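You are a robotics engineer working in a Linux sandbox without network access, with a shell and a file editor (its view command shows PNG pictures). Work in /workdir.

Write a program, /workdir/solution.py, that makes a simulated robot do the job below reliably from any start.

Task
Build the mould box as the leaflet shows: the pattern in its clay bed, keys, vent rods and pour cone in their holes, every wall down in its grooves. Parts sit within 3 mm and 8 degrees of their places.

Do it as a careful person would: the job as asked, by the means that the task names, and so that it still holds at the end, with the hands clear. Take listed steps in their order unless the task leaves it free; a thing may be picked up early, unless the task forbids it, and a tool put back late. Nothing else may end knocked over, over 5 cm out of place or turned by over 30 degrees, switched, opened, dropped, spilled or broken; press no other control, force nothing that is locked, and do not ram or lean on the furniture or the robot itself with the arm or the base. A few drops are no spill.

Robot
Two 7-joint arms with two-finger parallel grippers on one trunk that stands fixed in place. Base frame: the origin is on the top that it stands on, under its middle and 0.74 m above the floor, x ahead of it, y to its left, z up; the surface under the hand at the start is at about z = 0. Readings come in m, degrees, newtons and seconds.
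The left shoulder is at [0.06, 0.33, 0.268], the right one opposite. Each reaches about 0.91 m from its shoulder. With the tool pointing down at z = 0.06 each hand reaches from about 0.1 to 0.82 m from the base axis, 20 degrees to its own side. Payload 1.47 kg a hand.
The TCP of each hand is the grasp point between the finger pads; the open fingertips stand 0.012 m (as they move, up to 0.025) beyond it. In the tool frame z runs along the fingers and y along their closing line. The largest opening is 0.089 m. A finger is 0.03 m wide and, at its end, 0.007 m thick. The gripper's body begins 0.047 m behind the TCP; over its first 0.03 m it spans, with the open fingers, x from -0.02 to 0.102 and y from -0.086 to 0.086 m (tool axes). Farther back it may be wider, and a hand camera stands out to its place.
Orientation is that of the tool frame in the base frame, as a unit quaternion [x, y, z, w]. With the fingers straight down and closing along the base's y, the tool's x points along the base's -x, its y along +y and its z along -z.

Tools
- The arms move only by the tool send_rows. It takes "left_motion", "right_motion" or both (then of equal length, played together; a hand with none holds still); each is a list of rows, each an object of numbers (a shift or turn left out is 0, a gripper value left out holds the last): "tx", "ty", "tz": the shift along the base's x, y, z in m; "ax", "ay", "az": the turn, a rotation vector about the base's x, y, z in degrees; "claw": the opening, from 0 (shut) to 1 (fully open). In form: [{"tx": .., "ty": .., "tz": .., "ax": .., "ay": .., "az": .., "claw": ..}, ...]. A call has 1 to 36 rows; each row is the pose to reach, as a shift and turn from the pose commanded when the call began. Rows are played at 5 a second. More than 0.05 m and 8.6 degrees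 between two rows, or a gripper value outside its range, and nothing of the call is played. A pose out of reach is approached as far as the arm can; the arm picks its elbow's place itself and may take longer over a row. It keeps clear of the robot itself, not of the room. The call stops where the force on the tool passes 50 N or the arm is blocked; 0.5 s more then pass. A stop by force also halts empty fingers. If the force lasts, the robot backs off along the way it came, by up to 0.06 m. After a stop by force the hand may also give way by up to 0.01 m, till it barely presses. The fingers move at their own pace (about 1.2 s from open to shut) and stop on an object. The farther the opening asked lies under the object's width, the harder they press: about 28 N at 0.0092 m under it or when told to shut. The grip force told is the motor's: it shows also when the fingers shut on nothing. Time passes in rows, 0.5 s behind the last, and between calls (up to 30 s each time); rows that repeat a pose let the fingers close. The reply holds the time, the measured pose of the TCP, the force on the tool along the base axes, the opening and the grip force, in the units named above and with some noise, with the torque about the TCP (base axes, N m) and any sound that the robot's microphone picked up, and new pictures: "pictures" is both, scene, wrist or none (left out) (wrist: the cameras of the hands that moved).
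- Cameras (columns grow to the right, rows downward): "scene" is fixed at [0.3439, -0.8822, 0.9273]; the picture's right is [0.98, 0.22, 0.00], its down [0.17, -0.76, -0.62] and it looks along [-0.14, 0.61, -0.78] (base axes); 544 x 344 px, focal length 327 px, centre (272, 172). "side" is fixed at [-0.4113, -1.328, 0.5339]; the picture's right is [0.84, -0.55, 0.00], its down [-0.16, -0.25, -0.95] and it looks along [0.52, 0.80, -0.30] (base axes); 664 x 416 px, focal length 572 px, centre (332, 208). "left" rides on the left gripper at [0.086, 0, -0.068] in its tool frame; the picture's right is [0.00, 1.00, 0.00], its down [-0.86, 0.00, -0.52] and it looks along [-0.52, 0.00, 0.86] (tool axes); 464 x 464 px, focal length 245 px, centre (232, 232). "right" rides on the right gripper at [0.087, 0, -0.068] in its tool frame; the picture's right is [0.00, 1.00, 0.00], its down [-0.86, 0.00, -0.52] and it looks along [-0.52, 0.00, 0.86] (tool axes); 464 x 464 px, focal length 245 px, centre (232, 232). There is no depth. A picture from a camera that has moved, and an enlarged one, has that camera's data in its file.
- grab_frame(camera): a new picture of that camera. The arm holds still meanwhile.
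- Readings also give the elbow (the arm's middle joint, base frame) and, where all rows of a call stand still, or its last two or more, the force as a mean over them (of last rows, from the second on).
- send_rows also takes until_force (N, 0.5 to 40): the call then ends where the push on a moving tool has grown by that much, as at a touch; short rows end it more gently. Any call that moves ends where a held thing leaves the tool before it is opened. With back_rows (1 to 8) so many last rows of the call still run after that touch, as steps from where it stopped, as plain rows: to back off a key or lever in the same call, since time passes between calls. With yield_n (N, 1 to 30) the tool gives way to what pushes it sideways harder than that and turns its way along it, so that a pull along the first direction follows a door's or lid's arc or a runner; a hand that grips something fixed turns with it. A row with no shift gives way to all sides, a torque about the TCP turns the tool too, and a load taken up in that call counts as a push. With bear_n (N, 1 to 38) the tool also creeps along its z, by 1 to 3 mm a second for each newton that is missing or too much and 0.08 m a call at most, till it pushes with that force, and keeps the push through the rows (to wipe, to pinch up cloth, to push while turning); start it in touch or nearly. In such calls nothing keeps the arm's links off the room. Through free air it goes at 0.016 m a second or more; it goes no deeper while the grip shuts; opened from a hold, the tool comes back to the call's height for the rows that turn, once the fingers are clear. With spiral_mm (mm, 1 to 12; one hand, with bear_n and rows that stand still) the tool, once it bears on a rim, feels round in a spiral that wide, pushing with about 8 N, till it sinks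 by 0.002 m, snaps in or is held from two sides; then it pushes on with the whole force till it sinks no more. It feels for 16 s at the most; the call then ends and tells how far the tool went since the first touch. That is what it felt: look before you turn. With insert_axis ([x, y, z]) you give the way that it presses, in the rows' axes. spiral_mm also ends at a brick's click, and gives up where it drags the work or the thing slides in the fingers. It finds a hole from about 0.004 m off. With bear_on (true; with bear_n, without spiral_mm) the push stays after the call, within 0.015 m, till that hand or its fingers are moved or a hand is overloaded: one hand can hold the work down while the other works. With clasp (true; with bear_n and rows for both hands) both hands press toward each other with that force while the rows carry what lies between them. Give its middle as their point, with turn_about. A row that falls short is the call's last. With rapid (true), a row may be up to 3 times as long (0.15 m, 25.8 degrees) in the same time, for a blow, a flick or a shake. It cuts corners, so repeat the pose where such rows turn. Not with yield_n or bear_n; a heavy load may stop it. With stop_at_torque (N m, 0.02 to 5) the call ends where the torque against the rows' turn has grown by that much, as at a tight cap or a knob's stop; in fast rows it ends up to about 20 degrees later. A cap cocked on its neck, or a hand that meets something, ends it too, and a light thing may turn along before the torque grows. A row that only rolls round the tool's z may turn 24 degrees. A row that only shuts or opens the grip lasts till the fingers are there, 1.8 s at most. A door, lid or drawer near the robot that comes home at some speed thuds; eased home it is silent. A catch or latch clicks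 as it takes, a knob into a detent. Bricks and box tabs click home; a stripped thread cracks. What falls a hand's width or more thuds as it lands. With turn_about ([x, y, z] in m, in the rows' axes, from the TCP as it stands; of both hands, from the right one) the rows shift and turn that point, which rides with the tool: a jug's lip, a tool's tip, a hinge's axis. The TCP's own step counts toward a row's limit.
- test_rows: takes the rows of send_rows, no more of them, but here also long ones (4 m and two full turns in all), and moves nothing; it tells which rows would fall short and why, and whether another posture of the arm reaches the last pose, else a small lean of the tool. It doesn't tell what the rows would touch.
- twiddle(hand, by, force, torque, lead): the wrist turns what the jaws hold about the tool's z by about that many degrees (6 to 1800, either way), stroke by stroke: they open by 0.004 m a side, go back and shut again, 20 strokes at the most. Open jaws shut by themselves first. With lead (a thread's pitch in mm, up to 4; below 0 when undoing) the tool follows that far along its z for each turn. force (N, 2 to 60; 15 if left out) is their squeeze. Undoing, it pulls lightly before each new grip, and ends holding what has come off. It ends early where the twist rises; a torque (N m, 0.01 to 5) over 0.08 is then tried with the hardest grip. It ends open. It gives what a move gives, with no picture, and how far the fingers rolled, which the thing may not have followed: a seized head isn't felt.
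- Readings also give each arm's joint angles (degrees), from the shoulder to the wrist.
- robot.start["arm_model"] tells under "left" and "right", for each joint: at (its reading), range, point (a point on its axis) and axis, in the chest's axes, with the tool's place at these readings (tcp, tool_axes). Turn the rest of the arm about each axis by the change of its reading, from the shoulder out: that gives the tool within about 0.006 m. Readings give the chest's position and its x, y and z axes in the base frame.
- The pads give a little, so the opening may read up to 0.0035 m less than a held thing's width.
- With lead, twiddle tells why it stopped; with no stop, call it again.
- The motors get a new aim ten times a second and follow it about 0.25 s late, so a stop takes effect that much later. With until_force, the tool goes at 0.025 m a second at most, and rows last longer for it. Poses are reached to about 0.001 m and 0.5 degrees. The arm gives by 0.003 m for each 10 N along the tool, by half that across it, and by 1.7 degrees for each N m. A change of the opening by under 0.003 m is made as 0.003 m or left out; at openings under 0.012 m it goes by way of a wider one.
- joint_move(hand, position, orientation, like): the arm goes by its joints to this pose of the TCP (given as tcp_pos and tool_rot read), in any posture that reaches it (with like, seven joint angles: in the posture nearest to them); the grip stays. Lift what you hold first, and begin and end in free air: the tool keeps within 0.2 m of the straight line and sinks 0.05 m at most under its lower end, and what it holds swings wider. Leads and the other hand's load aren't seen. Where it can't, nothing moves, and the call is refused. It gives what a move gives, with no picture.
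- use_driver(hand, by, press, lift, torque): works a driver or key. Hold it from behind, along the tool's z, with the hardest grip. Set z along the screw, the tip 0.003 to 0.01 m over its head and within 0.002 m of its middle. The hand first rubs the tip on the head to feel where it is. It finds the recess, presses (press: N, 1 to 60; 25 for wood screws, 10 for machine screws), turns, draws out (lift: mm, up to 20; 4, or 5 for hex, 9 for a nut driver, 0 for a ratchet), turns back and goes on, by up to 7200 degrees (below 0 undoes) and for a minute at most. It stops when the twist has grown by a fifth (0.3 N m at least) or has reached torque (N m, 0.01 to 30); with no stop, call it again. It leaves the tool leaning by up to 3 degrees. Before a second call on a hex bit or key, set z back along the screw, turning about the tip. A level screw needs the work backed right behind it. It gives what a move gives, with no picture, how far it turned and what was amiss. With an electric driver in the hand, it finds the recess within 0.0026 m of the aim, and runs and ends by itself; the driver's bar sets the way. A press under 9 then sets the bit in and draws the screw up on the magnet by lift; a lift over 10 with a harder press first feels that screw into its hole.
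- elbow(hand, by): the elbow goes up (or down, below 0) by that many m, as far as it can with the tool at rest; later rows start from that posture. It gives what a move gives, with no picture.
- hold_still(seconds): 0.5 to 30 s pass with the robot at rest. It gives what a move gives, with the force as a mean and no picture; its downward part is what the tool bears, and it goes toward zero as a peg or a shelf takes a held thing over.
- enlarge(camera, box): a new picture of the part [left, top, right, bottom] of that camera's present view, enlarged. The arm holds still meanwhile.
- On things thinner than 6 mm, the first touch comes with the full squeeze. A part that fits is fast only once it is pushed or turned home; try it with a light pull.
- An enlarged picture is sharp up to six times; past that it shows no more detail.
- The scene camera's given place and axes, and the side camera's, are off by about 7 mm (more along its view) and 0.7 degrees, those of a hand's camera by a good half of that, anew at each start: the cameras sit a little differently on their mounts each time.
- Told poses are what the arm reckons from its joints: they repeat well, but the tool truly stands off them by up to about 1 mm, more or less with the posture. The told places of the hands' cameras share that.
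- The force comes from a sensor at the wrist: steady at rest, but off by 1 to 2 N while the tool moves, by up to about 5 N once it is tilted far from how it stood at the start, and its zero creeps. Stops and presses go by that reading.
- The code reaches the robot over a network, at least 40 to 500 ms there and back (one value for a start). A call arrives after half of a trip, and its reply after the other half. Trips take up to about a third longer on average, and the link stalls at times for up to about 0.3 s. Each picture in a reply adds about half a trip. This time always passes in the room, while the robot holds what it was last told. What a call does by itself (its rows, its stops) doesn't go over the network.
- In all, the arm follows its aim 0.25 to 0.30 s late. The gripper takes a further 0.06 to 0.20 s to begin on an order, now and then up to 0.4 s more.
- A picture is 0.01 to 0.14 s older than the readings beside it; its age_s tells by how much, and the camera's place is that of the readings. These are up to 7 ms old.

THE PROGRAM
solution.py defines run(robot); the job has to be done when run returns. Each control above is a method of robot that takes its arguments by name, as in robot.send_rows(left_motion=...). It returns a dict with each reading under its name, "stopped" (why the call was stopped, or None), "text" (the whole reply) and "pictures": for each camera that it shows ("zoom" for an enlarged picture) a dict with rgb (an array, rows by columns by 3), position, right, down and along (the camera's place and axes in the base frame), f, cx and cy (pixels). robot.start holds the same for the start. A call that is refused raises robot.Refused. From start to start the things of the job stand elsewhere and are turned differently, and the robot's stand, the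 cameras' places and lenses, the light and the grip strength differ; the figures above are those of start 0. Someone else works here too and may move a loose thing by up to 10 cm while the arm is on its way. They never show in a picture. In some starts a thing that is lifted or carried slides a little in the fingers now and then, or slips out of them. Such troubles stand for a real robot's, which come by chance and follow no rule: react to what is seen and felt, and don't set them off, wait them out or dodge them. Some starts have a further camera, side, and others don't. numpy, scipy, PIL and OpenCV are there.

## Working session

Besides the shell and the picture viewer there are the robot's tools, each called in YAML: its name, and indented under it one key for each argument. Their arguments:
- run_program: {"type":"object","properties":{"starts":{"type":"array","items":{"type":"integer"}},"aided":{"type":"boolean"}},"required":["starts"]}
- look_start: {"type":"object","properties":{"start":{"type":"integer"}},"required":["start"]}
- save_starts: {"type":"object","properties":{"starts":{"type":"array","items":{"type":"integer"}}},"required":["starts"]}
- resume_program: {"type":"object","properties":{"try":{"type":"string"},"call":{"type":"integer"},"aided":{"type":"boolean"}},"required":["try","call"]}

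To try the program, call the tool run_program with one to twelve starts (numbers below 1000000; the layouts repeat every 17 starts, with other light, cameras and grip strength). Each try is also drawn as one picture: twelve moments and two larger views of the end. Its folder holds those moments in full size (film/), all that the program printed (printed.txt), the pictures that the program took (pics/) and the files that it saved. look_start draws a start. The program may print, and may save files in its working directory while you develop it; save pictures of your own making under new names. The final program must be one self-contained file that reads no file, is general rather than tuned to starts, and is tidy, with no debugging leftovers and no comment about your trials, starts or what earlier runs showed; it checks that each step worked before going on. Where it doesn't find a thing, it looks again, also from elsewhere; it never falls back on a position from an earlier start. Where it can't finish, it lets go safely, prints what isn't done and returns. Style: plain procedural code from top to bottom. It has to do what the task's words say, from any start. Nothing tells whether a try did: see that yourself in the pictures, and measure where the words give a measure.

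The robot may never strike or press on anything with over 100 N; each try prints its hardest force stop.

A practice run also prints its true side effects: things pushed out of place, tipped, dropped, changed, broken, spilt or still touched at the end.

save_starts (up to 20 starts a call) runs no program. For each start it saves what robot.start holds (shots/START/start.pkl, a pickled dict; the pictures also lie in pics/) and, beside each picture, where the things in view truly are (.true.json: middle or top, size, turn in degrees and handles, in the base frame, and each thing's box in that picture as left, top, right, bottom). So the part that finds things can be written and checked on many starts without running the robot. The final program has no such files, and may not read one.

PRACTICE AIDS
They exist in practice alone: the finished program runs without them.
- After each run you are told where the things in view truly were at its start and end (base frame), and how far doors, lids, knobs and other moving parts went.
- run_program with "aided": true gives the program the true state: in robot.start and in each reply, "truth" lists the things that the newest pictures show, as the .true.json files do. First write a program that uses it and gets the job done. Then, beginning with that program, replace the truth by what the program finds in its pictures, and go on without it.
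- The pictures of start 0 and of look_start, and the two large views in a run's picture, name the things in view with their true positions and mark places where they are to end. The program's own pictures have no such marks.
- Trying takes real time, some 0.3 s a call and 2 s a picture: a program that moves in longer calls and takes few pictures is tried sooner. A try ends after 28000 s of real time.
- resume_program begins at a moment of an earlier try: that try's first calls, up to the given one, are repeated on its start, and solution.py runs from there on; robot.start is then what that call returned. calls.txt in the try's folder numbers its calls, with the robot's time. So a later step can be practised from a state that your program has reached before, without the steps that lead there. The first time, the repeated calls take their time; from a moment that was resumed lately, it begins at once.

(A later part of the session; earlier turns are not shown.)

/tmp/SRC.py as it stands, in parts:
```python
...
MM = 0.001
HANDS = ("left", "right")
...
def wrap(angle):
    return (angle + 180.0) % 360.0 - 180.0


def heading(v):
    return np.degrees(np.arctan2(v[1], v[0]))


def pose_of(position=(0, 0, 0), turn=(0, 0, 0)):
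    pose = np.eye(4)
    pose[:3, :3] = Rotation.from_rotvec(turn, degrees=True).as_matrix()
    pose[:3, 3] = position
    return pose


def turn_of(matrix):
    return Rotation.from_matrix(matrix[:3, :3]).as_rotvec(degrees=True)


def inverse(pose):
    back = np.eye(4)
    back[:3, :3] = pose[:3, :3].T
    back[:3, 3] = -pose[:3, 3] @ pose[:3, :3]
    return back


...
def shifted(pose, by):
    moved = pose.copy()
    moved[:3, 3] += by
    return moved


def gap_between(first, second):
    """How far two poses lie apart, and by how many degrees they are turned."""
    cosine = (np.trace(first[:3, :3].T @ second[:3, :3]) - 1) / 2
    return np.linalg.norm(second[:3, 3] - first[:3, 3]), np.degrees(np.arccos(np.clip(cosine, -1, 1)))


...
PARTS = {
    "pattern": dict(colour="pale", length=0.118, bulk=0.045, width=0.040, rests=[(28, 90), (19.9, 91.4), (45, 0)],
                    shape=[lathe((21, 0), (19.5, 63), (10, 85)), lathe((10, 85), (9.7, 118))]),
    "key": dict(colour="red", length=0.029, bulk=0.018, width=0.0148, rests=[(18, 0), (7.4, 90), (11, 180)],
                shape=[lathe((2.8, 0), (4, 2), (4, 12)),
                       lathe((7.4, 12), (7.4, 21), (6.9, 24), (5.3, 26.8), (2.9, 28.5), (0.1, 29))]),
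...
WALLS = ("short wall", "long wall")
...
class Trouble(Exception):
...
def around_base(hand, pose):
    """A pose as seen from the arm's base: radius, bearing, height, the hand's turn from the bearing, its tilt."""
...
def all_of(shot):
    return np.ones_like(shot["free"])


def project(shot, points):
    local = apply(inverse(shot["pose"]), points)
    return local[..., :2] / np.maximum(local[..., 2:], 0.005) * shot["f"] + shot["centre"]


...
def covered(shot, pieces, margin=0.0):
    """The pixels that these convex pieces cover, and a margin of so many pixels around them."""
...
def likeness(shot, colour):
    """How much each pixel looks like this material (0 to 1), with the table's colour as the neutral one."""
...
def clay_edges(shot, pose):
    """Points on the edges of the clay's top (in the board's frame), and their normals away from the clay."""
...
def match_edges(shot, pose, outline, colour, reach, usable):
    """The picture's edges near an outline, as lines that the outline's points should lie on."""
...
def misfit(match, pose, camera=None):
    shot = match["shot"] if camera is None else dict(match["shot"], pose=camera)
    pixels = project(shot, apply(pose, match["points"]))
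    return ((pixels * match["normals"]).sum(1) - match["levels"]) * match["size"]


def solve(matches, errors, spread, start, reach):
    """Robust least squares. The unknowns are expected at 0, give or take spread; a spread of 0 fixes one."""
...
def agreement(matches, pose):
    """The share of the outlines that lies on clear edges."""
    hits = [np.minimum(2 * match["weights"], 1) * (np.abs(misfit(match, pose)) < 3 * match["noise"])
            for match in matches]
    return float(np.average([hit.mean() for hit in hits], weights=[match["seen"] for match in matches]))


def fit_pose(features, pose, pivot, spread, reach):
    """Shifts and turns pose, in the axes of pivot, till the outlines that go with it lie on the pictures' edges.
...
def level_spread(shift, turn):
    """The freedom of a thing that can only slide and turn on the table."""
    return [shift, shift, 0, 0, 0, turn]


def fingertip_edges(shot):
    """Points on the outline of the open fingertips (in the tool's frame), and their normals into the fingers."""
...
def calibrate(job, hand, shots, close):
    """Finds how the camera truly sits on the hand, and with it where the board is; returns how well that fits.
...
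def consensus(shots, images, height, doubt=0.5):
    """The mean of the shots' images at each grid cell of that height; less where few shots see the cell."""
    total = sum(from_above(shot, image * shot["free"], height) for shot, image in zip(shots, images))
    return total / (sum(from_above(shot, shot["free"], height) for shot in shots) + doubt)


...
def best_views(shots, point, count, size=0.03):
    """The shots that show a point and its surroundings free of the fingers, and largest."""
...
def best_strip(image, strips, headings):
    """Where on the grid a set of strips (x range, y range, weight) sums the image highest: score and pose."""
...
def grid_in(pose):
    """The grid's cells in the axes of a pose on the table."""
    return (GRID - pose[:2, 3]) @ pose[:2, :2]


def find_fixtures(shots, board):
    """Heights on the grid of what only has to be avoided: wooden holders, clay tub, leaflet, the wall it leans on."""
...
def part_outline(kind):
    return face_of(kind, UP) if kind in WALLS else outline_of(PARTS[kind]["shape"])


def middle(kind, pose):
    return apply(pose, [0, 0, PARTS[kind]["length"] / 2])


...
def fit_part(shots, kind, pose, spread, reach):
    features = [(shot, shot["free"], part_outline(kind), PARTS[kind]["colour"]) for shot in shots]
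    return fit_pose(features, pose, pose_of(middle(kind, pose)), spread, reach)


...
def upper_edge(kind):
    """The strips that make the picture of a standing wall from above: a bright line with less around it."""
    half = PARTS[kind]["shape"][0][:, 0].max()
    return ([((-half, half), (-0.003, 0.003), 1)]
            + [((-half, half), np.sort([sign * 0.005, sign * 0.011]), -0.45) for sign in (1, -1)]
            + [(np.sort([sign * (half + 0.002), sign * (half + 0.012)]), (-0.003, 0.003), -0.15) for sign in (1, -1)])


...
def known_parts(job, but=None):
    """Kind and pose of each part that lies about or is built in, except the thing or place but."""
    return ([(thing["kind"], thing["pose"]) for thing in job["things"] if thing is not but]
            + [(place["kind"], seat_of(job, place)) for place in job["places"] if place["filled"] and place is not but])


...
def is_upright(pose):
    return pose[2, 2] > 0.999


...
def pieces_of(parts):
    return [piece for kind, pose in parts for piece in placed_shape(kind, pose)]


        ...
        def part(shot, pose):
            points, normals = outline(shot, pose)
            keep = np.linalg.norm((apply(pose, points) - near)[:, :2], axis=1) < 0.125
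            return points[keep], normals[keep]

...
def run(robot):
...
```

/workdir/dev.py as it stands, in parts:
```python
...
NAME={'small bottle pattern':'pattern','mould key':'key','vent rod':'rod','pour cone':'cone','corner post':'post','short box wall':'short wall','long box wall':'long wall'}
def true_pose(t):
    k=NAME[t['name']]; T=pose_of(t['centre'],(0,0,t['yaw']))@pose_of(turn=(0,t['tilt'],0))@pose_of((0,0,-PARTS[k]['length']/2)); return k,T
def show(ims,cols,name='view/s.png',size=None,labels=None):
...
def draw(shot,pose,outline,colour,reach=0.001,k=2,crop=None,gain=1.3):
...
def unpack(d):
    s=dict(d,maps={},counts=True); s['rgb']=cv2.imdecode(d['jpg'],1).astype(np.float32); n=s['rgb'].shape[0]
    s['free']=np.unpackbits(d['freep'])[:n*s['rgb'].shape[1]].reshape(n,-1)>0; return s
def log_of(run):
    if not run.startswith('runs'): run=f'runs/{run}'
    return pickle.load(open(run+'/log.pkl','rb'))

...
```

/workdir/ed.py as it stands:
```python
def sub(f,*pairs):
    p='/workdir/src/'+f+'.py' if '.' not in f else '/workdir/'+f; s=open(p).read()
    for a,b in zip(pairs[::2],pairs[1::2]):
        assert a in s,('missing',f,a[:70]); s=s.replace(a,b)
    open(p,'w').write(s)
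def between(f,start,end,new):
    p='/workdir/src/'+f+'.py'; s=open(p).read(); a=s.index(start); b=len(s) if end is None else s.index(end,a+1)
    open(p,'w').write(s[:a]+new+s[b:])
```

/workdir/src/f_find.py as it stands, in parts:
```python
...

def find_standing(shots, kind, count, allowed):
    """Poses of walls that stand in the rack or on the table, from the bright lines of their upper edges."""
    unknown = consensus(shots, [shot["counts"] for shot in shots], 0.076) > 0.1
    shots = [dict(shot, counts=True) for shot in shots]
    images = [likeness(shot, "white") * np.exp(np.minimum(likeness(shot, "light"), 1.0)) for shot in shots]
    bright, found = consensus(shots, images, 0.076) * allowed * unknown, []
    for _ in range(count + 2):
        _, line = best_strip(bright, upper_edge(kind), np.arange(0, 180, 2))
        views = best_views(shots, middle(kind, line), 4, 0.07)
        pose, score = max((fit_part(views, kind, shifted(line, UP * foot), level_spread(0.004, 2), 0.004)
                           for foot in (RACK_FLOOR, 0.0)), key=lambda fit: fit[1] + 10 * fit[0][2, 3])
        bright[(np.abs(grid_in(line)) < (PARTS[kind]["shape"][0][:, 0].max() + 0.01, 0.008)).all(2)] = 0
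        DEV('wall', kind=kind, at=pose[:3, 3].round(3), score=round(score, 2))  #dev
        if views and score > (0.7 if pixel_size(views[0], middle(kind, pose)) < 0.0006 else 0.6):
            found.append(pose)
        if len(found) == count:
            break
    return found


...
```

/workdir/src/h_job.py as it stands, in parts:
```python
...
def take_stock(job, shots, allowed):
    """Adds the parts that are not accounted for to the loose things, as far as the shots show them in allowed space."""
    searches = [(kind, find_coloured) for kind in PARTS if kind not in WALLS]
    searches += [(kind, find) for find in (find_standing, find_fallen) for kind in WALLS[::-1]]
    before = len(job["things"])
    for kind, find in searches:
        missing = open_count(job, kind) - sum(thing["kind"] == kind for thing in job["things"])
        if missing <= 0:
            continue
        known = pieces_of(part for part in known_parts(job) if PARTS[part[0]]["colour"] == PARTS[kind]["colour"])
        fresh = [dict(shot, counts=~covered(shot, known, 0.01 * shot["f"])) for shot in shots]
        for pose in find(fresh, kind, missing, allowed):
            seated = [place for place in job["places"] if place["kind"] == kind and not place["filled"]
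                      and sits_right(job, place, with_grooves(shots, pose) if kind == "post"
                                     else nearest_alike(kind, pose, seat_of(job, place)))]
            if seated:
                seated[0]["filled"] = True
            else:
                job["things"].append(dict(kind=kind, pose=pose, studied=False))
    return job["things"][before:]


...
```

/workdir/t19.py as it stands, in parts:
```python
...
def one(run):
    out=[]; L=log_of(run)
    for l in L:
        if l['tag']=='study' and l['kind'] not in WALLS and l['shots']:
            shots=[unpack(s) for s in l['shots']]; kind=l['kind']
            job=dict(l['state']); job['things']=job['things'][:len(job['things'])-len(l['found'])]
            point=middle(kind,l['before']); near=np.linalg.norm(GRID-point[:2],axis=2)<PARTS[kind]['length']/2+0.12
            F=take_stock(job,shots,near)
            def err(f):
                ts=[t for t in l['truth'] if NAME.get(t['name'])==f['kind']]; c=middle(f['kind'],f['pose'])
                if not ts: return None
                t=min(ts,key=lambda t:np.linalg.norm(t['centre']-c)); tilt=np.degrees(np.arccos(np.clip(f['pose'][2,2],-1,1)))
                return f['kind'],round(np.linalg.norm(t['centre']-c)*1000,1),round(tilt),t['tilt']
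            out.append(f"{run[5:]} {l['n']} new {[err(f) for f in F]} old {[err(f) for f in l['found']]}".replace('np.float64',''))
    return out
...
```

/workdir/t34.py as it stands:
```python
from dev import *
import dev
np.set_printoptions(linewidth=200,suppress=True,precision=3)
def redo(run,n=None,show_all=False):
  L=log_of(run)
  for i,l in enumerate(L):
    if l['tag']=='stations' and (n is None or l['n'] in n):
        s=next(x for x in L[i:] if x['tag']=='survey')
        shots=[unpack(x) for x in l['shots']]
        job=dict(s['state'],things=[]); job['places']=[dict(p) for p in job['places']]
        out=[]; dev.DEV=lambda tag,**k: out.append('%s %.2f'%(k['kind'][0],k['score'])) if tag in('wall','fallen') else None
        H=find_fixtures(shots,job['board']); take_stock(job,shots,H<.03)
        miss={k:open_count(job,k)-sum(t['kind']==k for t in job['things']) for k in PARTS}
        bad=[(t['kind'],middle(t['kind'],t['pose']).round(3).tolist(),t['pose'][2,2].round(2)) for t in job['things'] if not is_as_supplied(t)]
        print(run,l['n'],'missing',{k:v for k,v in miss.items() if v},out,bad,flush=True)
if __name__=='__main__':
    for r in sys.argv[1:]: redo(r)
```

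View /workdir/view/s.png

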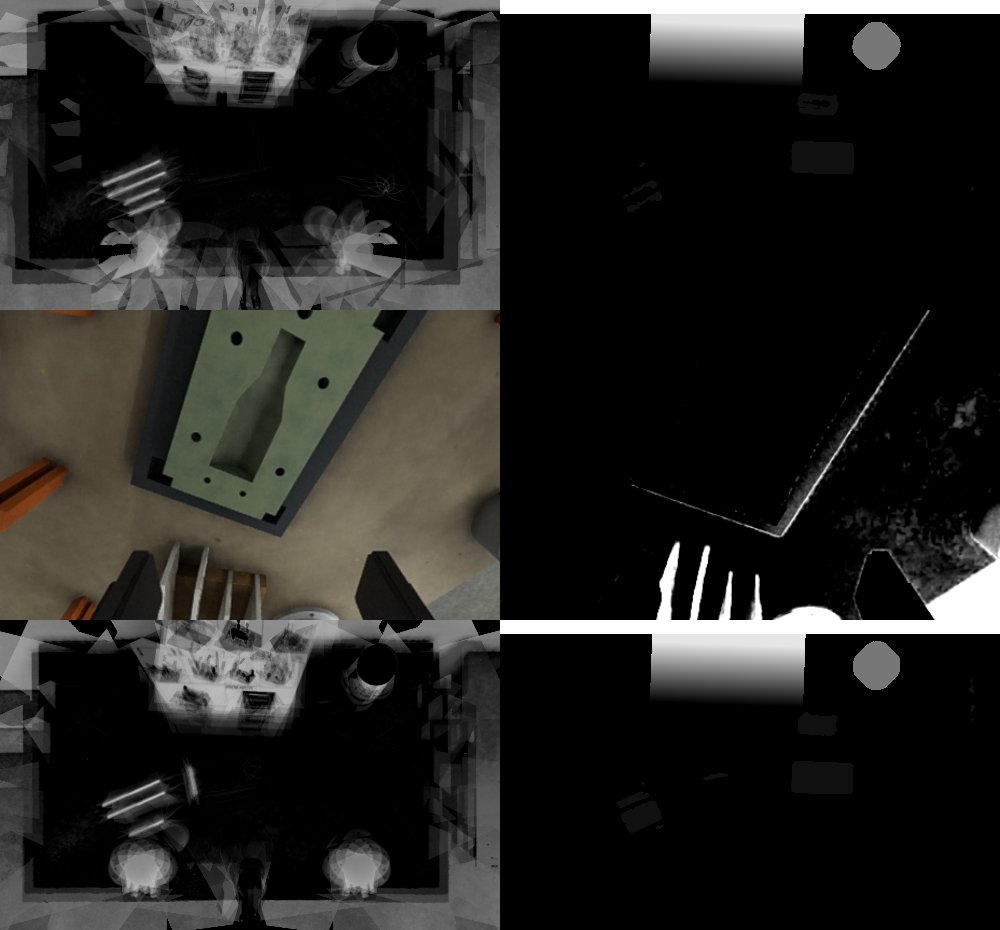

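```bash
cd /workdir && ls runs/*/log.pkl | grep -E "runs/0(2[2-9]|30)" | wc -l && cat > t39.py <<'E'
from dev import *
import glob
from multiprocessing import Pool
def cands(shots,kind,n,allowed,hat):
    unknown = consensus(shots, [shot["counts"] for shot in shots], 0.076) > 0.1
    shots = [dict(shot, counts=True) for shot in shots]
    images = [likeness(shot, "white") * np.exp(np.minimum(likeness(shot, "light"), 1.0)) for shot in shots]
    b=consensus(shots, images, 0.076, hat[1])
    if hat[0]: b=ndimage.white_tophat(b,hat[0])
    bright=b*allowed*unknown; out=[]
    for _ in range(n):
        sc,line=best_strip(bright, upper_edge(kind), np.arange(0, 180, 2))
        bright[(np.abs(grid_in(line)) < (PARTS[kind]["shape"][0][:, 0].max() + 0.01, 0.008)).all(2)] = 0
        out.append((sc,line))
    return out
def one(run):
    try: L=log_of(run)
    except Exception: return None
    l=next((l for l in L if l['tag']=='stations'),None)
    if l is None: return None
    shots=[unpack(x) for x in l['shots']]
    for s in shots: likeness(s,'white')
    # true rack places from the first picks of walls
    T=[x for x in L if x['tag']=='survey'][0]['state']['things']
    longs=[t['pose'] for t in T if t['kind']=='long wall']; shorts=[t['pose'] for t in T if t['kind']=='short wall']
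    if len(longs)<2 or not shorts: return None
    longs.sort(key=lambda p:-np.linalg.norm(p[:2,3]-shorts[0][:2,3])); d=longs[1][:2,3]-longs[0][:2,3]
    want={'long wall':[p[:2,3] for p in longs],'short wall':[longs[1][:2,3]+d,longs[1][:2,3]+2*d]}
    H=find_fixtures(shots,l['board']); res=run[5:]
    for hat in ((0,.5),(6,.5),(6,2)):
        res+=' |'
        for kind in WALLS[::-1]:
            known=pieces_of([('long wall',p) for p in longs]) if kind=='short wall' else []
            fresh=[dict(s,counts=~covered(s,known,.01*s['f'])) for s in shots]
            c=cands(fresh,kind,4,H<.03,hat)
            true=[min(np.linalg.norm(ln[:2,3]-w) for w in want[kind])<.02 for _,ln in c]
            t=sorted([s for (s,_),k in zip(c,true) if k]+[0,0])[-2]; f=max([s for (s,_),k in zip(c,true) if not k]+[1e-3])
            res+=' %.2f'%(t/f)
    return res
if __name__=='__main__':
    runs=sorted(glob.glob('runs/02[467]_*')+glob.glob('runs/030_*'))
    with Pool(2) as p:
        for r in p.imap(one,runs):
            if r: print(r,flush=True)
E
OMP_NUM_THREADS=1 timeout 560 python3 t39.py
```

```text
46
024_start100 | 1.45 1.42 | 1.56 3.58 | 1.53 4.43
024_start85 | 1.34 1.67 | 1.23 4.47 | 1.26 5.12
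024_start86 | 1.32 1.38 | 1.31 3.77 | 1.30 4.46
024_start87 | 1.30 1.60 | 1.40 4.32 | 1.42 5.48
024_start90 | 1.32 1.67 | 1.28 4.01 | 1.30 5.30
024_start91 | 1.62 1.18 | 1.58 3.15 | 1.59 4.05
024_start93 | 1.36 1.47 | 1.40 4.12 | 1.40 4.31
024_start95 | 1.15 1.46 | 1.28 4.16 | 1.27 4.19
024_start97 | 1.39 1.60 | 1.40 3.06 | 1.45 3.63
024_start98 | 1.19 1.53 | 1.35 4.15 | 1.36 5.92
026_start102 | 1.42 1.86 | 1.24 3.71 | 1.28 4.43
026_start105 | 1.34 1.90 | 1.41 4.09 | 1.42 4.64
026_start106 | 1.46 1.65 | 1.51 4.57 | 1.52 5.55
026_start108 | 1.40 1.22 | 1.51 3.11 | 1.52 3.31
026_start109 | 1.35 1.74 | 1.61 3.73 | 1.59 5.09
026_start111 | 1.55 1.52 | 1.57 3.71 | 1.56 5.90
026_start113 | 1.36 1.57 | 1.36 3.90 | 1.37 4.28
026_start115 | 1.30 1.51 | 1.50 4.72 | 1.51 6.37
026_start116 | 1.29 1.38 | 1.42 3.91 | 1.42 4.20
026_start118 | 1.28 1.60 | 1.46 3.99 | 1.47 4.53
027_start119 | 1.42 1.70 | 1.23 3.49 | 1.27 3.80
027_start121 | 1.44 1.69 | 1.49 4.46 | 1.51 5.60
027_start122 | 1.31 1.87 | 1.38 3.94 | 1.38 4.75
027_start124 | 1.35 1.56 | 1.32 4.54 | 1.33 4.24
027_start130 | 1.33 1.40 | 1.31 3.63 | 1.30 4.16
027_start132 | 1.25 1.66 | 1.42 4.89 | 1.42 5.36
030_start206 | 1.40 1.66 | 1.42 4.68 | 1.43 5.73
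030_start212 | 0.99 0.00 | 1.65 1.26 | 1.66 1.28
```

```bash
cd /workdir && cat > p20.py <<'E'
from ed import *
sub('f_find','''    bright, found = consensus(shots, images, 0.076) * allowed * unknown, []
    for _ in range(count + 2):
''','''    bright, found = ndimage.white_tophat(consensus(shots, images, 0.076, doubt=2), 6) * allowed * unknown, []
    for _ in range(count + 4):
''','''        bright[(np.abs(grid_in(line)) < (PARTS[kind]["shape"][0][:, 0].max() + 0.01, 0.008)).all(2)] = 0
''','''        bright[footprint(kind, line)] = 0
''','''def find_standing(''','''def footprint(kind, pose):
    """The cells under and closely around a standing wall."""
    return (np.abs(grid_in(pose)) < (PARTS[kind]["shape"][0][:, 0].max() + 0.01, 0.008)).all(2)


def find_standing(''','from the bright lines of their upper edges','from the thin bright lines of their upper edges')
sub('h_job','''        known = pieces_of(part for part in known_parts(job) if PARTS[part[0]]["colour"] == PARTS[kind]["colour"])
        fresh = [dict(shot, counts=~covered(shot, known, 0.01 * shot["f"])) for shot in shots]
        for pose in find(fresh, kind, missing, allowed):
''','''        known = [part for part in known_parts(job) if PARTS[part[0]]["colour"] == PARTS[kind]["colour"]]
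        fresh = [dict(shot, counts=~covered(shot, pieces_of(known), 0.01 * shot["f"])) for shot in shots]
        taken = [footprint(*part) for part in known if find is find_standing and is_upright(part[1])]
        for pose in find(fresh, kind, missing, allowed & ~np.any(taken, axis=0)):
''')
E
python3 p20.py && timeout 560 python3 t34.py 030_start212 2>&1 | sed 's/np.float64//g' | cut -c1-330
```

```text
030_start212 106 missing {'short wall': 1} ['l 0.85', 'l 0.70', 's 0.77', 's 0.56', 's 0.03', 's 0.47', 's 0.27', 's 0.25', 's 0.50'] [('key', [0.236, -0.212, 0.014], (-1.0)), ('key', [0.106, -0.192, 0.014], (-1.0)), ('long wall', [0.289, 0.349, 0.036], (1.0)), ('long wall', [0.256, 0.338, 0.036], (1.0))]
030_start212 626 missing {} ['l 0.81', 'l 0.72', 's 0.89'] [('short wall', [0.183, 0.311, 0.036], (1.0))]
030_start212 749 missing {} ['l 0.61', 'l 0.73', 's 0.76'] [('long wall', [0.252, 0.342, 0.036], (1.0)), ('short wall', [0.181, 0.309, 0.036], (1.0))]
030_start212 855 missing {'long wall': 2} ['l 0.58', 'l 0.54', 'l 0.57', 'l 0.11', 'l 0.39', 'l 0.28', 's 0.67', 'l 0.52'] [('short wall', [0.268, 0.303, 0.036], (1.0))]
030_start212 961 missing {} ['l 0.83', 'l 0.73', 's 0.89'] [('short wall', [0.183, 0.311, 0.036], (1.0))]
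030_start212 1159 missing {} ['s 0.77'] [('short wall', [0.181, 0.309, 0.036], (1.0))]
030_start212 1265 missing {} ['s 0.70'] []
```

```bash
cd /workdir && python3 - <<'E'
import glob,re,numpy as np
R=[]
for f in sorted(glob.glob('runs/0[23]*/dev.txt')):
    m=[eval(x) for x in re.findall(r"'mount': (\[.*?\])",open(f).read())]
    if len(m)>=2: R.append((f[5:-8],m[0],m[1]))
A=np.array([r[1:] for r in R]); print(len(R),'mean',A.mean((0,1)).round(2),'std',A.std((0,1)).round(2),'corr z',np.corrcoef(A[:,0,2],A[:,1,2])[0,1].round(2))
for r in sorted(R,key=lambda r:r[1][2]+r[2][2])[:4]+sorted(R,key=lambda r:r[1][2]+r[2][2])[-3:]: print(r)
E
cat > t40.py <<'E'
from dev import *
run=sys.argv[1]; L=log_of(run); l=next(l for l in L if l['tag']=='stations')
shots=[unpack(x) for x in l['shots']]
T=next(x for x in L if x['truth'] and sum(t['name']=='short box wall' for t in x['truth'])==2)['truth']
t=[t for t in T if t['name']=='short box wall'][0]; k,P=true_pose(t); print(t['centre'],t['yaw'],t['tilt'],shots[0]['f'])
v=best_views(shots,middle(k,P),8,.07)
show([cv2.resize(draw(s,P,part_outline(k)(s,P),'white',k=4,crop=1.5),(300,300)) for s in v],4,labels=[s['hand']+' %.2f '%s['pose'][2,3]+str(project(s,middle(k,P)).round()) for s in v])
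E
python3 t40.py 030_start212
```

```text
46 mean [ 0.51  0.91  0.23  0.08 -0.01 -0.05] std [2.24 2.48 4.65 0.24 0.24 0.27] corr z -0.26
('026_start115', [2.1, 2.8, -4.9, -0.2, -0.1, 0.0], [-1.7, -1.5, -7.1, -0.2, -0.2, 0.0])
('027_start124', [1.2, -0.2, -4.9, -0.3, -0.2, -0.5], [2.1, 2.3, -3.7, 0.2, 0.0, -0.2])
('026_start108', [1.2, -5.8, -4.8, 0.4, 0.0, 0.3], [3.7, 1.3, -3.8, 0.1, -0.1, 0.2])
('030_start212', [-4.2, 0.5, -4.6, 0.1, 0.1, -0.1], [-0.8, 1.4, -3.7, 0.2, 0.3, -0.3])
('026_start111', [0.3, -2.2, 3.2, 0.2, 0.1, 0.2], [-0.3, -0.6, 7.5, 0.4, 0.3, 0.2])
('022_start74', [3.6, 3.7, 7.2, 0.2, 0.2, -0.4], [6.0, 1.4, 6.8, 0.1, -0.2, 0.0])
('023_start74', [3.6, 3.7, 7.2, 0.1, 0.2, -0.4], [5.9, 1.4, 6.8, 0.1, -0.2, 0.0])
[0.186, 0.312, 0.042] -67.0 0 245.1
```

View /workdir/view/s.png

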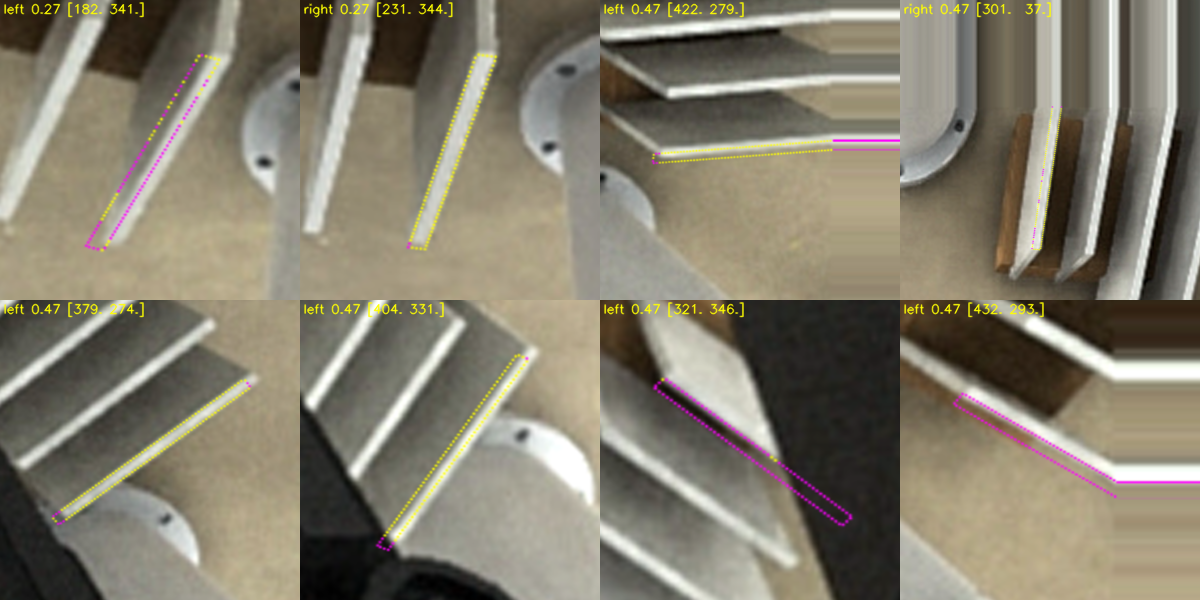

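```bash
cd /workdir && cat > p21.py <<'E'
from ed import *
between('e_fit','def calibrate(',None,'''def calibrate(job, hand, far, close):
    """Finds how the camera truly sits on the hand, and with it where the board is; returns how well that fits.

    The close shots show the board, each with the wrist turned differently. The far ones show the open fingers, and
    some the board from aside, which tells a turn of the camera from a turn of the board.
    """
    def unpack(x):
        board = job["board"] @ pose_of((x[0], x[1], 0), (0, 0, x[2]))
        return [shifted(board, sway) for sway in x[9:].reshape(-1, 3)], pose_of(x[3:6], x[6:9])

    def errors(x):
        boards, mount = unpack(x)
        return np.concatenate([misfit(match, pose, match["shot"]["told"] @ mount)
                               for match, pose in zip(matches, boards + [shot["tool"] for shot in far]) if match])

    views = close + best_views(far, job["board"][:3, 3], 5, 0.06)
    spread = [0.01, 0.01, 3, 0.004, 0.004, 0.005, 0.5, 0.5, 0.5] + [0.0004] * 3 * len(views)
    x = np.zeros(len(spread))
    for reach in np.array([7, 6, 4, 3, 2, 1.5, 1, 1]) * MM:
        boards, mount = unpack(x)
        matches = []
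        for shot in far + close:
            shot["pose"] = shot["told"] @ mount
        for shot, board in zip(views, boards):
            score = 1.0
            if reach > 5 * MM:
                features = [(shot, shot["free"], clay_edges, "green")]
                board, score = fit_pose(features, board, board, [0.01, 0.01, 0.01, 1, 1, 3], 0.012)
            match = match_edges(shot, board, clay_edges(shot, board), "green", min(reach, 4 * MM), shot["free"])
            matches.append(match if score > 0.5 else None)
        for shot in far if reach < 5 * MM else []:
            matches.append(match_edges(shot, shot["tool"], fingertip_edges(shot), "any", reach, all_of(shot)))
        if sum(match is not None for match in matches[:len(close)]) < 2:
            return 0.0
        x = solve([match for match in matches if match], errors, spread, x, 3 * reach)
    job["board"], job["mount"][hand] = job["board"] @ pose_of((x[0], x[1], 0), (0, 0, x[2])), unpack(x)[1]
    for shot in far + close:
        shot["pose"] = shot["told"] @ job["mount"][hand]
    return agreement([match for match in matches[:len(close)] if match], job["board"])
''')
E
python3 p21.py && cat > t41.py <<'E'
from dev import *
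import glob
from multiprocessing import Pool
def err(shots,truth):
    e=[]
    for t in truth:
        if NAME.get(t['name']) in('post','cone') and t['tilt']<2:
            k,P=true_pose(t)
            for s in best_views(shots,middle(k,P),4,.04):
                p,q=fit_part([s],k,P,level_spread(.006,0),.008)
                if q>.8: e.append(np.linalg.norm((p-P)[:2,3])/MM)
    return np.median(e) if e else np.nan
def one(run):
    try: L=log_of(run)
    except Exception: return None
    l=next((l for l in L if l['tag']=='stations'),None)
    if l is None: return None
    shots=[unpack(x) for x in l['shots']]
    T={}
    for x in L:
        if x['n']>l['n']+40: break
        for t in x['truth'] or []: T.setdefault((t['name'],)+tuple(np.round(np.array(t['centre'][:2])*50)),t)
    job=dict(board=l['board'],mount={}); out=[]
    for h in HANDS[::-1]:
        own=[s for s in shots if s['hand']==h]; far=[s for s in own if s['tool'][2,3]>.33]; close=[s for s in own if s['tool'][2,3]<.33]
        a=err(own,T.values()); old=inverse(own[0]['told'])@own[0]['pose']
        for s in own: s['pose']=s['told']
        q=calibrate(job,h,far,close); out.append((a,err(own,T.values()),q,gap_between(old,job['mount'][h])[1],heading(job['board'][:3,0])))
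    return run[5:],out
if __name__=='__main__':
    runs=sorted(glob.glob('runs/030_*')+glob.glob('runs/02[467]_*'),reverse=True); A=[]
    with Pool(2) as p:
        for r in p.imap(one,runs):
            if r: A.append(r[1]); print(r[0],' | '.join('%.1f->%.1f q%.2f d%.2f'%o[:4] for o in r[1]),'yaw gap %.2f'%wrap(r[1][0][4]-r[1][1][4]),flush=True)
    print(np.nanmean(np.array(A)[...,:2],axis=(0,1)),np.nanmax(np.array(A)[...,:2],axis=(0,1)))
E
OMP_NUM_THREADS=1 timeout 570 python3 t41.py
```

```text
030_start212 0.7->0.6 q1.00 d0.07 | 3.4->1.0 q0.83 d0.48 yaw gap -0.40
030_start206 1.1->0.9 q1.00 d0.11 | 1.0->0.8 q0.99 d0.15 yaw gap -0.13
027_start132 1.0->0.9 q1.00 d0.04 | 1.0->1.0 q1.00 d0.05 yaw gap 0.06
027_start130 0.9->0.6 q1.00 d0.10 | 0.6->0.5 q1.00 d0.02 yaw gap 0.02
027_start124 0.6->0.6 q1.00 d0.01 | 1.0->0.7 q0.99 d0.09 yaw gap -0.01
027_start122 0.7->0.6 q0.99 d0.03 | 0.6->0.5 q1.00 d0.06 yaw gap 0.00
027_start121 0.9->0.7 q0.99 d0.12 | 0.8->0.6 q1.00 d0.08 yaw gap -0.08
027_start119 0.8->0.4 q1.00 d0.10 | 0.7->0.8 q0.99 d0.06 yaw gap -0.08
026_start118 0.7->0.6 q1.00 d0.05 | 1.5->1.1 q1.00 d0.09 yaw gap 0.11
026_start116 1.4->1.4 q1.00 d0.11 | 0.9->0.7 q1.00 d0.06 yaw gap -0.11
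026_start115 2.2->2.4 q1.00 d0.13 | 0.6->0.8 q1.00 d0.03 yaw gap 0.29
026_start113 1.1->0.9 q1.00 d0.07 | 1.6->1.6 q0.98 d0.23 yaw gap 0.03
026_start111 0.9->0.8 q1.00 d0.02 | 0.9->0.6 q1.00 d0.13 yaw gap -0.03
026_start109 0.4->0.4 q1.00 d0.04 | 0.7->0.6 q1.00 d0.03 yaw gap -0.02
026_start108 1.6->1.4 q1.00 d0.06 | 1.1->1.0 q1.00 d0.09 yaw gap 0.15
026_start106 1.1->0.8 q1.00 d0.10 | 1.0->0.8 q1.00 d0.06 yaw gap -0.14
026_start105 0.6->0.5 q1.00 d0.06 | 0.8->0.7 q1.00 d0.08 yaw gap -0.04
026_start102 0.8->0.7 q1.00 d0.13 | 0.8->0.6 q0.99 d0.10 yaw gap 0.04
024_start98 1.3->1.6 q1.00 d0.14 | 1.3->1.0 q1.00 d0.10 yaw gap 0.01
024_start97 0.7->0.8 q1.00 d0.05 | 0.8->1.0 q0.99 d0.07 yaw gap -0.05
024_start95 1.5->1.7 q1.00 d0.04 | 2.8->2.4 q0.99 d0.16 yaw gap 0.04
024_start93 1.0->1.0 q1.00 d0.08 | 1.6->1.2 q1.00 d0.11 yaw gap -0.02
024_start91 0.8->0.8 q1.00 d0.14 | 0.9->0.8 q1.00 d0.04 yaw gap -0.02
024_start90 1.1->0.4 q1.00 d0.09 | 0.7->0.7 q1.00 d0.11 yaw gap -0.06
024_start87 0.7->0.9 q0.99 d0.08 | 0.8->0.7 q0.99 d0.03 yaw gap -0.00
024_start86 1.8->1.7 q1.00 d0.06 | 2.0->1.5 q1.00 d0.09 yaw gap 0.29
024_start85 0.7->0.7 q1.00 d0.04 | 0.6->0.5 q0.99 d0.06 yaw gap 0.04
024_start100 0.9->0.7 q1.00 d0.05 | 0.8->0.9 q1.00 d0.07 yaw gap 0.05
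[1.06137057 0.9025929 ] [3.44017877 2.38438361]
```

```bash
cd /workdir && cat > t42.py <<'E'
from dev import *
np.set_printoptions(linewidth=200,suppress=True,precision=2)
run,h=sys.argv[1:3]; L=log_of(run); l=next(l for l in L if l['tag']=='stations')
shots=[unpack(x) for x in l['shots']]; job=dict(board=l['board'],mount={})
own=[s for s in shots if s['hand']==h]; far=[s for s in own if s['tool'][2,3]>.33]; close=[s for s in own if s['tool'][2,3]<.33]
for s in own: s['pose']=s['told']
print(calibrate(job,h,far,close),job['mount'][h][:3,3]/MM,turn_of(job['mount'][h]),heading(job['board'][:3,0]))
B=job['board']
for s in close+best_views(far,B[:3,3],5,.06):
    p,q=fit_pose([(s,s['free'],clay_edges,'green')],B,B,[.005,.005,.005,0,0,2],.005)
    print(around_base(h,s['tool']),project(s,B[:3,3]).round(),(p-B)[:3,3]/MM,turn_of(p@inverse(B))[2].round(2),round(q,2))
for s in far[:3]:
    m=match_edges(s,s['tool'],fingertip_edges(s),'any',.002,all_of(s)); print((misfit(m,s['tool'])/MM).reshape(-1,8).mean(1),m['weights'].reshape(-1,8).mean(1))
show([draw(s,B,clay_edges(s,B),'green',k=1) for s in close]+[draw(s,s['tool'],fingertip_edges(s),'any',k=1) for s in far[1:4]],3,size=420)
E
python3 t42.py 030_start212 left
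```

```text
0.8357633242285158 [ 0.11  0.85 -3.61] [-0.03 -0.04 -0.11] -78.7719213857122
[   0.4   -37.      0.2  -115.27    0.01] [231. 138.] [ 1.01 -0.03 -0.16] 0.05 1.0
[  0.34 -42.47   0.2   -0.09  -0.02] [232. 137.] [-0.61  0.86  0.02] 0.01 1.0
[  0.4  -47.99   0.2  115.53   0.  ] [233. 138.] [-1.19 -0.42 -0.16] 0.01 1.0
[  0.41 -41.97   0.38 -49.79  15.01] [244. 205.] [0.04 0.05 1.34] -0.06 1.0
[  0.41 -10.     0.38 -49.86  14.98] [341. 141.] [1.31 0.3  1.36] -0.06 1.0
[  0.41 -67.96   0.38 -49.84  14.77] [204. 275.] [-1.21  0.25  1.02] -0.09 0.99
[  0.59 -34.94   0.38 -50.06  15.14] [326. 245.] [ 0.24 -0.58  0.6 ] -0.13 0.99
[  0.57   5.05   0.38 -49.92  15.17] [452. 189.] [ 1.83 -0.26  0.85] -0.12 0.96
[-0.04 -0.05 -0.1  -0.02 -0.05  0.05 -0.08 -0.09] [1. 1. 1. 1. 1. 1. 1. 1.]
[ 0.02 -0.06 -0.1  -0.05 -0.03  0.09  0.02 -0.08] [1. 1. 1. 1. 1. 1. 1. 1.]
[ 0.15 -0.07 -0.07 -0.05 -0.02  0.1   0.02 -0.05] [1. 1. 1. 1. 1. 1. 1. 1.]
```

```bash
cd /workdir && ls && wc -l src/* && cat build.py && cat cfg0.py && cat t41.py && cat t42.py
```

```text
a.txt
b.txt
ba0.py
build.py
cal9.pkl
cals.pkl
cfg.py
cfg0.py
chk.py
colstat.py
dev.py
drop.py
e028.txt
e029.txt
e1.py
ed.py
exp_jm.py
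exp_mast.py
exp_survey.py
exp_track.py
explib.py
final_v1.py
final_v2.py
lg.sh
meas1.py
meas2.py
meas3.py
mont.py
mosaic.py
mounts011.pkl
p1.py
p10.py
p11.py
p12.py
p13.py
p14.py
p15.py
p16.py
p17.py
p18.py
p19.py
p2.py
p20.py
p21.py
p3.py
p4.py
p5.py
p7.py
p8.py
p9.py
pics
runs
sheet.py
shots
solution.py
src
src_v1
src_v2
src_v3
src_v4
src_v5
start0
summ.py
t1.py
t10.py
t11.py
t12.py
t13.py
t14.py
t15.py
t16.py
t17.py
t18.py
t19.py
t2.py
t20.py
t21.py
t22.py
t23.py
t24.py
t25.py
t26.py
t27.py
t28.py
t29.py
t3.py
t30.py
t31.py
t32.py
t33.py
t34.py
t35.py
t36.py
t37.py
t38.py
t39.py
t4.py
t40.py
t41.py
t42.py
t5.py
t6.py
t7.py
t8.py
t9.py
v1.py
view
    88 src/a_head.py
    87 src/b_model.py
   212 src/c_motion.py
   100 src/d_vision.py
   243 src/e_fit.py
   293 src/f_find.py
   362 src/g_plan.py
   619 src/h_job.py
    78 src/x_dev.py
  2082 total
import glob,sys
src=''.join(open(f).read() for f in sorted(glob.glob('/workdir/src/[a-w]_*.py')))
if 'dev' in sys.argv[1:]:
    src+=open('/workdir/src/x_dev.py').read()
    for f in sys.argv[2:]: src+='\n'+open(f).read()
else: src=''.join(l for l in src.splitlines(True) if not l.rstrip().endswith('#dev'))
compile(src,'solution.py','exec'); open('/workdir/solution.py','w').write(src); print(len(src.splitlines()),'lines')
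import dis,builtins,types
env={}; exec(compile(src.replace("open('dev.txt', 'w')","None"),'solution.py','exec'),env)
def walk(c):
    yield c
    for k in c.co_consts:
        if isinstance(k,types.CodeType): yield from walk(k)
used={i.argval for c in walk(compile(src,'s','exec')) for i in dis.get_instructions(c) if i.opname in('LOAD_GLOBAL','LOAD_NAME')}
print('undefined:',[n for n in used if n not in env and not hasattr(builtins,n)],'unused:',[n for n in env if n not in used and not n.startswith('_') and n!='run'])
_ABORT, _CALLS = 6, 1600
from dev import *
import glob
from multiprocessing import Pool
def err(shots,truth):
    e=[]
    for t in truth:
        if NAME.get(t['name']) in('post','cone') and t['tilt']<2:
            k,P=true_pose(t)
            for s in best_views(shots,middle(k,P),4,.04):
                p,q=fit_part([s],k,P,level_spread(.006,0),.008)
                if q>.8: e.append(np.linalg.norm((p-P)[:2,3])/MM)
    return np.median(e) if e else np.nan
def one(run):
    try: L=log_of(run)
    except Exception: return None
    l=next((l for l in L if l['tag']=='stations'),None)
    if l is None: return None
    shots=[unpack(x) for x in l['shots']]
    T={}
    for x in L:
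        if x['n']>l['n']+40: break
        for t in x['truth'] or []: T.setdefault((t['name'],)+tuple(np.round(np.array(t['centre'][:2])*50)),t)
    job=dict(board=l['board'],mount={}); out=[]
    for h in HANDS[::-1]:
        own=[s for s in shots if s['hand']==h]; far=[s for s in own if s['tool'][2,3]>.33]; close=[s for s in own if s['tool'][2,3]<.33]
        a=err(own,T.values()); old=inverse(own[0]['told'])@own[0]['pose']
        for s in own: s['pose']=s['told']
        q=calibrate(job,h,far,close); out.append((a,err(own,T.values()),q,gap_between(old,job['mount'][h])[1],heading(job['board'][:3,0])))
    return run[5:],out
if __name__=='__main__':
    runs=sorted(glob.glob('runs/030_*')+glob.glob('runs/02[467]_*'),reverse=True); A=[]
    with Pool(2) as p:
        for r in p.imap(one,runs):
            if r: A.append(r[1]); print(r[0],' | '.join('%.1f->%.1f q%.2f d%.2f'%o[:4] for o in r[1]),'yaw gap %.2f'%wrap(r[1][0][4]-r[1][1][4]),flush=True)
    print(np.nanmean(np.array(A)[...,:2],axis=(0,1)),np.nanmax(np.array(A)[...,:2],axis=(0,1)))
from dev import *
np.set_printoptions(linewidth=200,suppress=True,precision=2)
run,h=sys.argv[1:3]; L=log_of(run); l=next(l for l in L if l['tag']=='stations')
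shots=[unpack(x) for x in l['shots']]; job=dict(board=l['board'],mount={})
own=[s for s in shots if s['hand']==h]; far=[s for s in own if s['tool'][2,3]>.33]; close=[s for s in own if s['tool'][2,3]<.33]
for s in own: s['pose']=s['told']
print(calibrate(job,h,far,close),job['mount'][h][:3,3]/MM,turn_of(job['mount'][h]),heading(job['board'][:3,0]))
B=job['board']
for s in close+best_views(far,B[:3,3],5,.06):
    p,q=fit_pose([(s,s['free'],clay_edges,'green')],B,B,[.005,.005,.005,0,0,2],.005)
    print(around_base(h,s['tool']),project(s,B[:3,3]).round(),(p-B)[:3,3]/MM,turn_of(p@inverse(B))[2].round(2),round(q,2))
for s in far[:3]:
    m=match_edges(s,s['tool'],fingertip_edges(s),'any',.002,all_of(s)); print((misfit(m,s['tool'])/MM).reshape(-1,8).mean(1),m['weights'].reshape(-1,8).mean(1))
show([draw(s,B,clay_edges(s,B),'green',k=1) for s in close]+[draw(s,s['tool'],fingertip_edges(s),'any',k=1) for s in far[1:4]],3,size=420)
```

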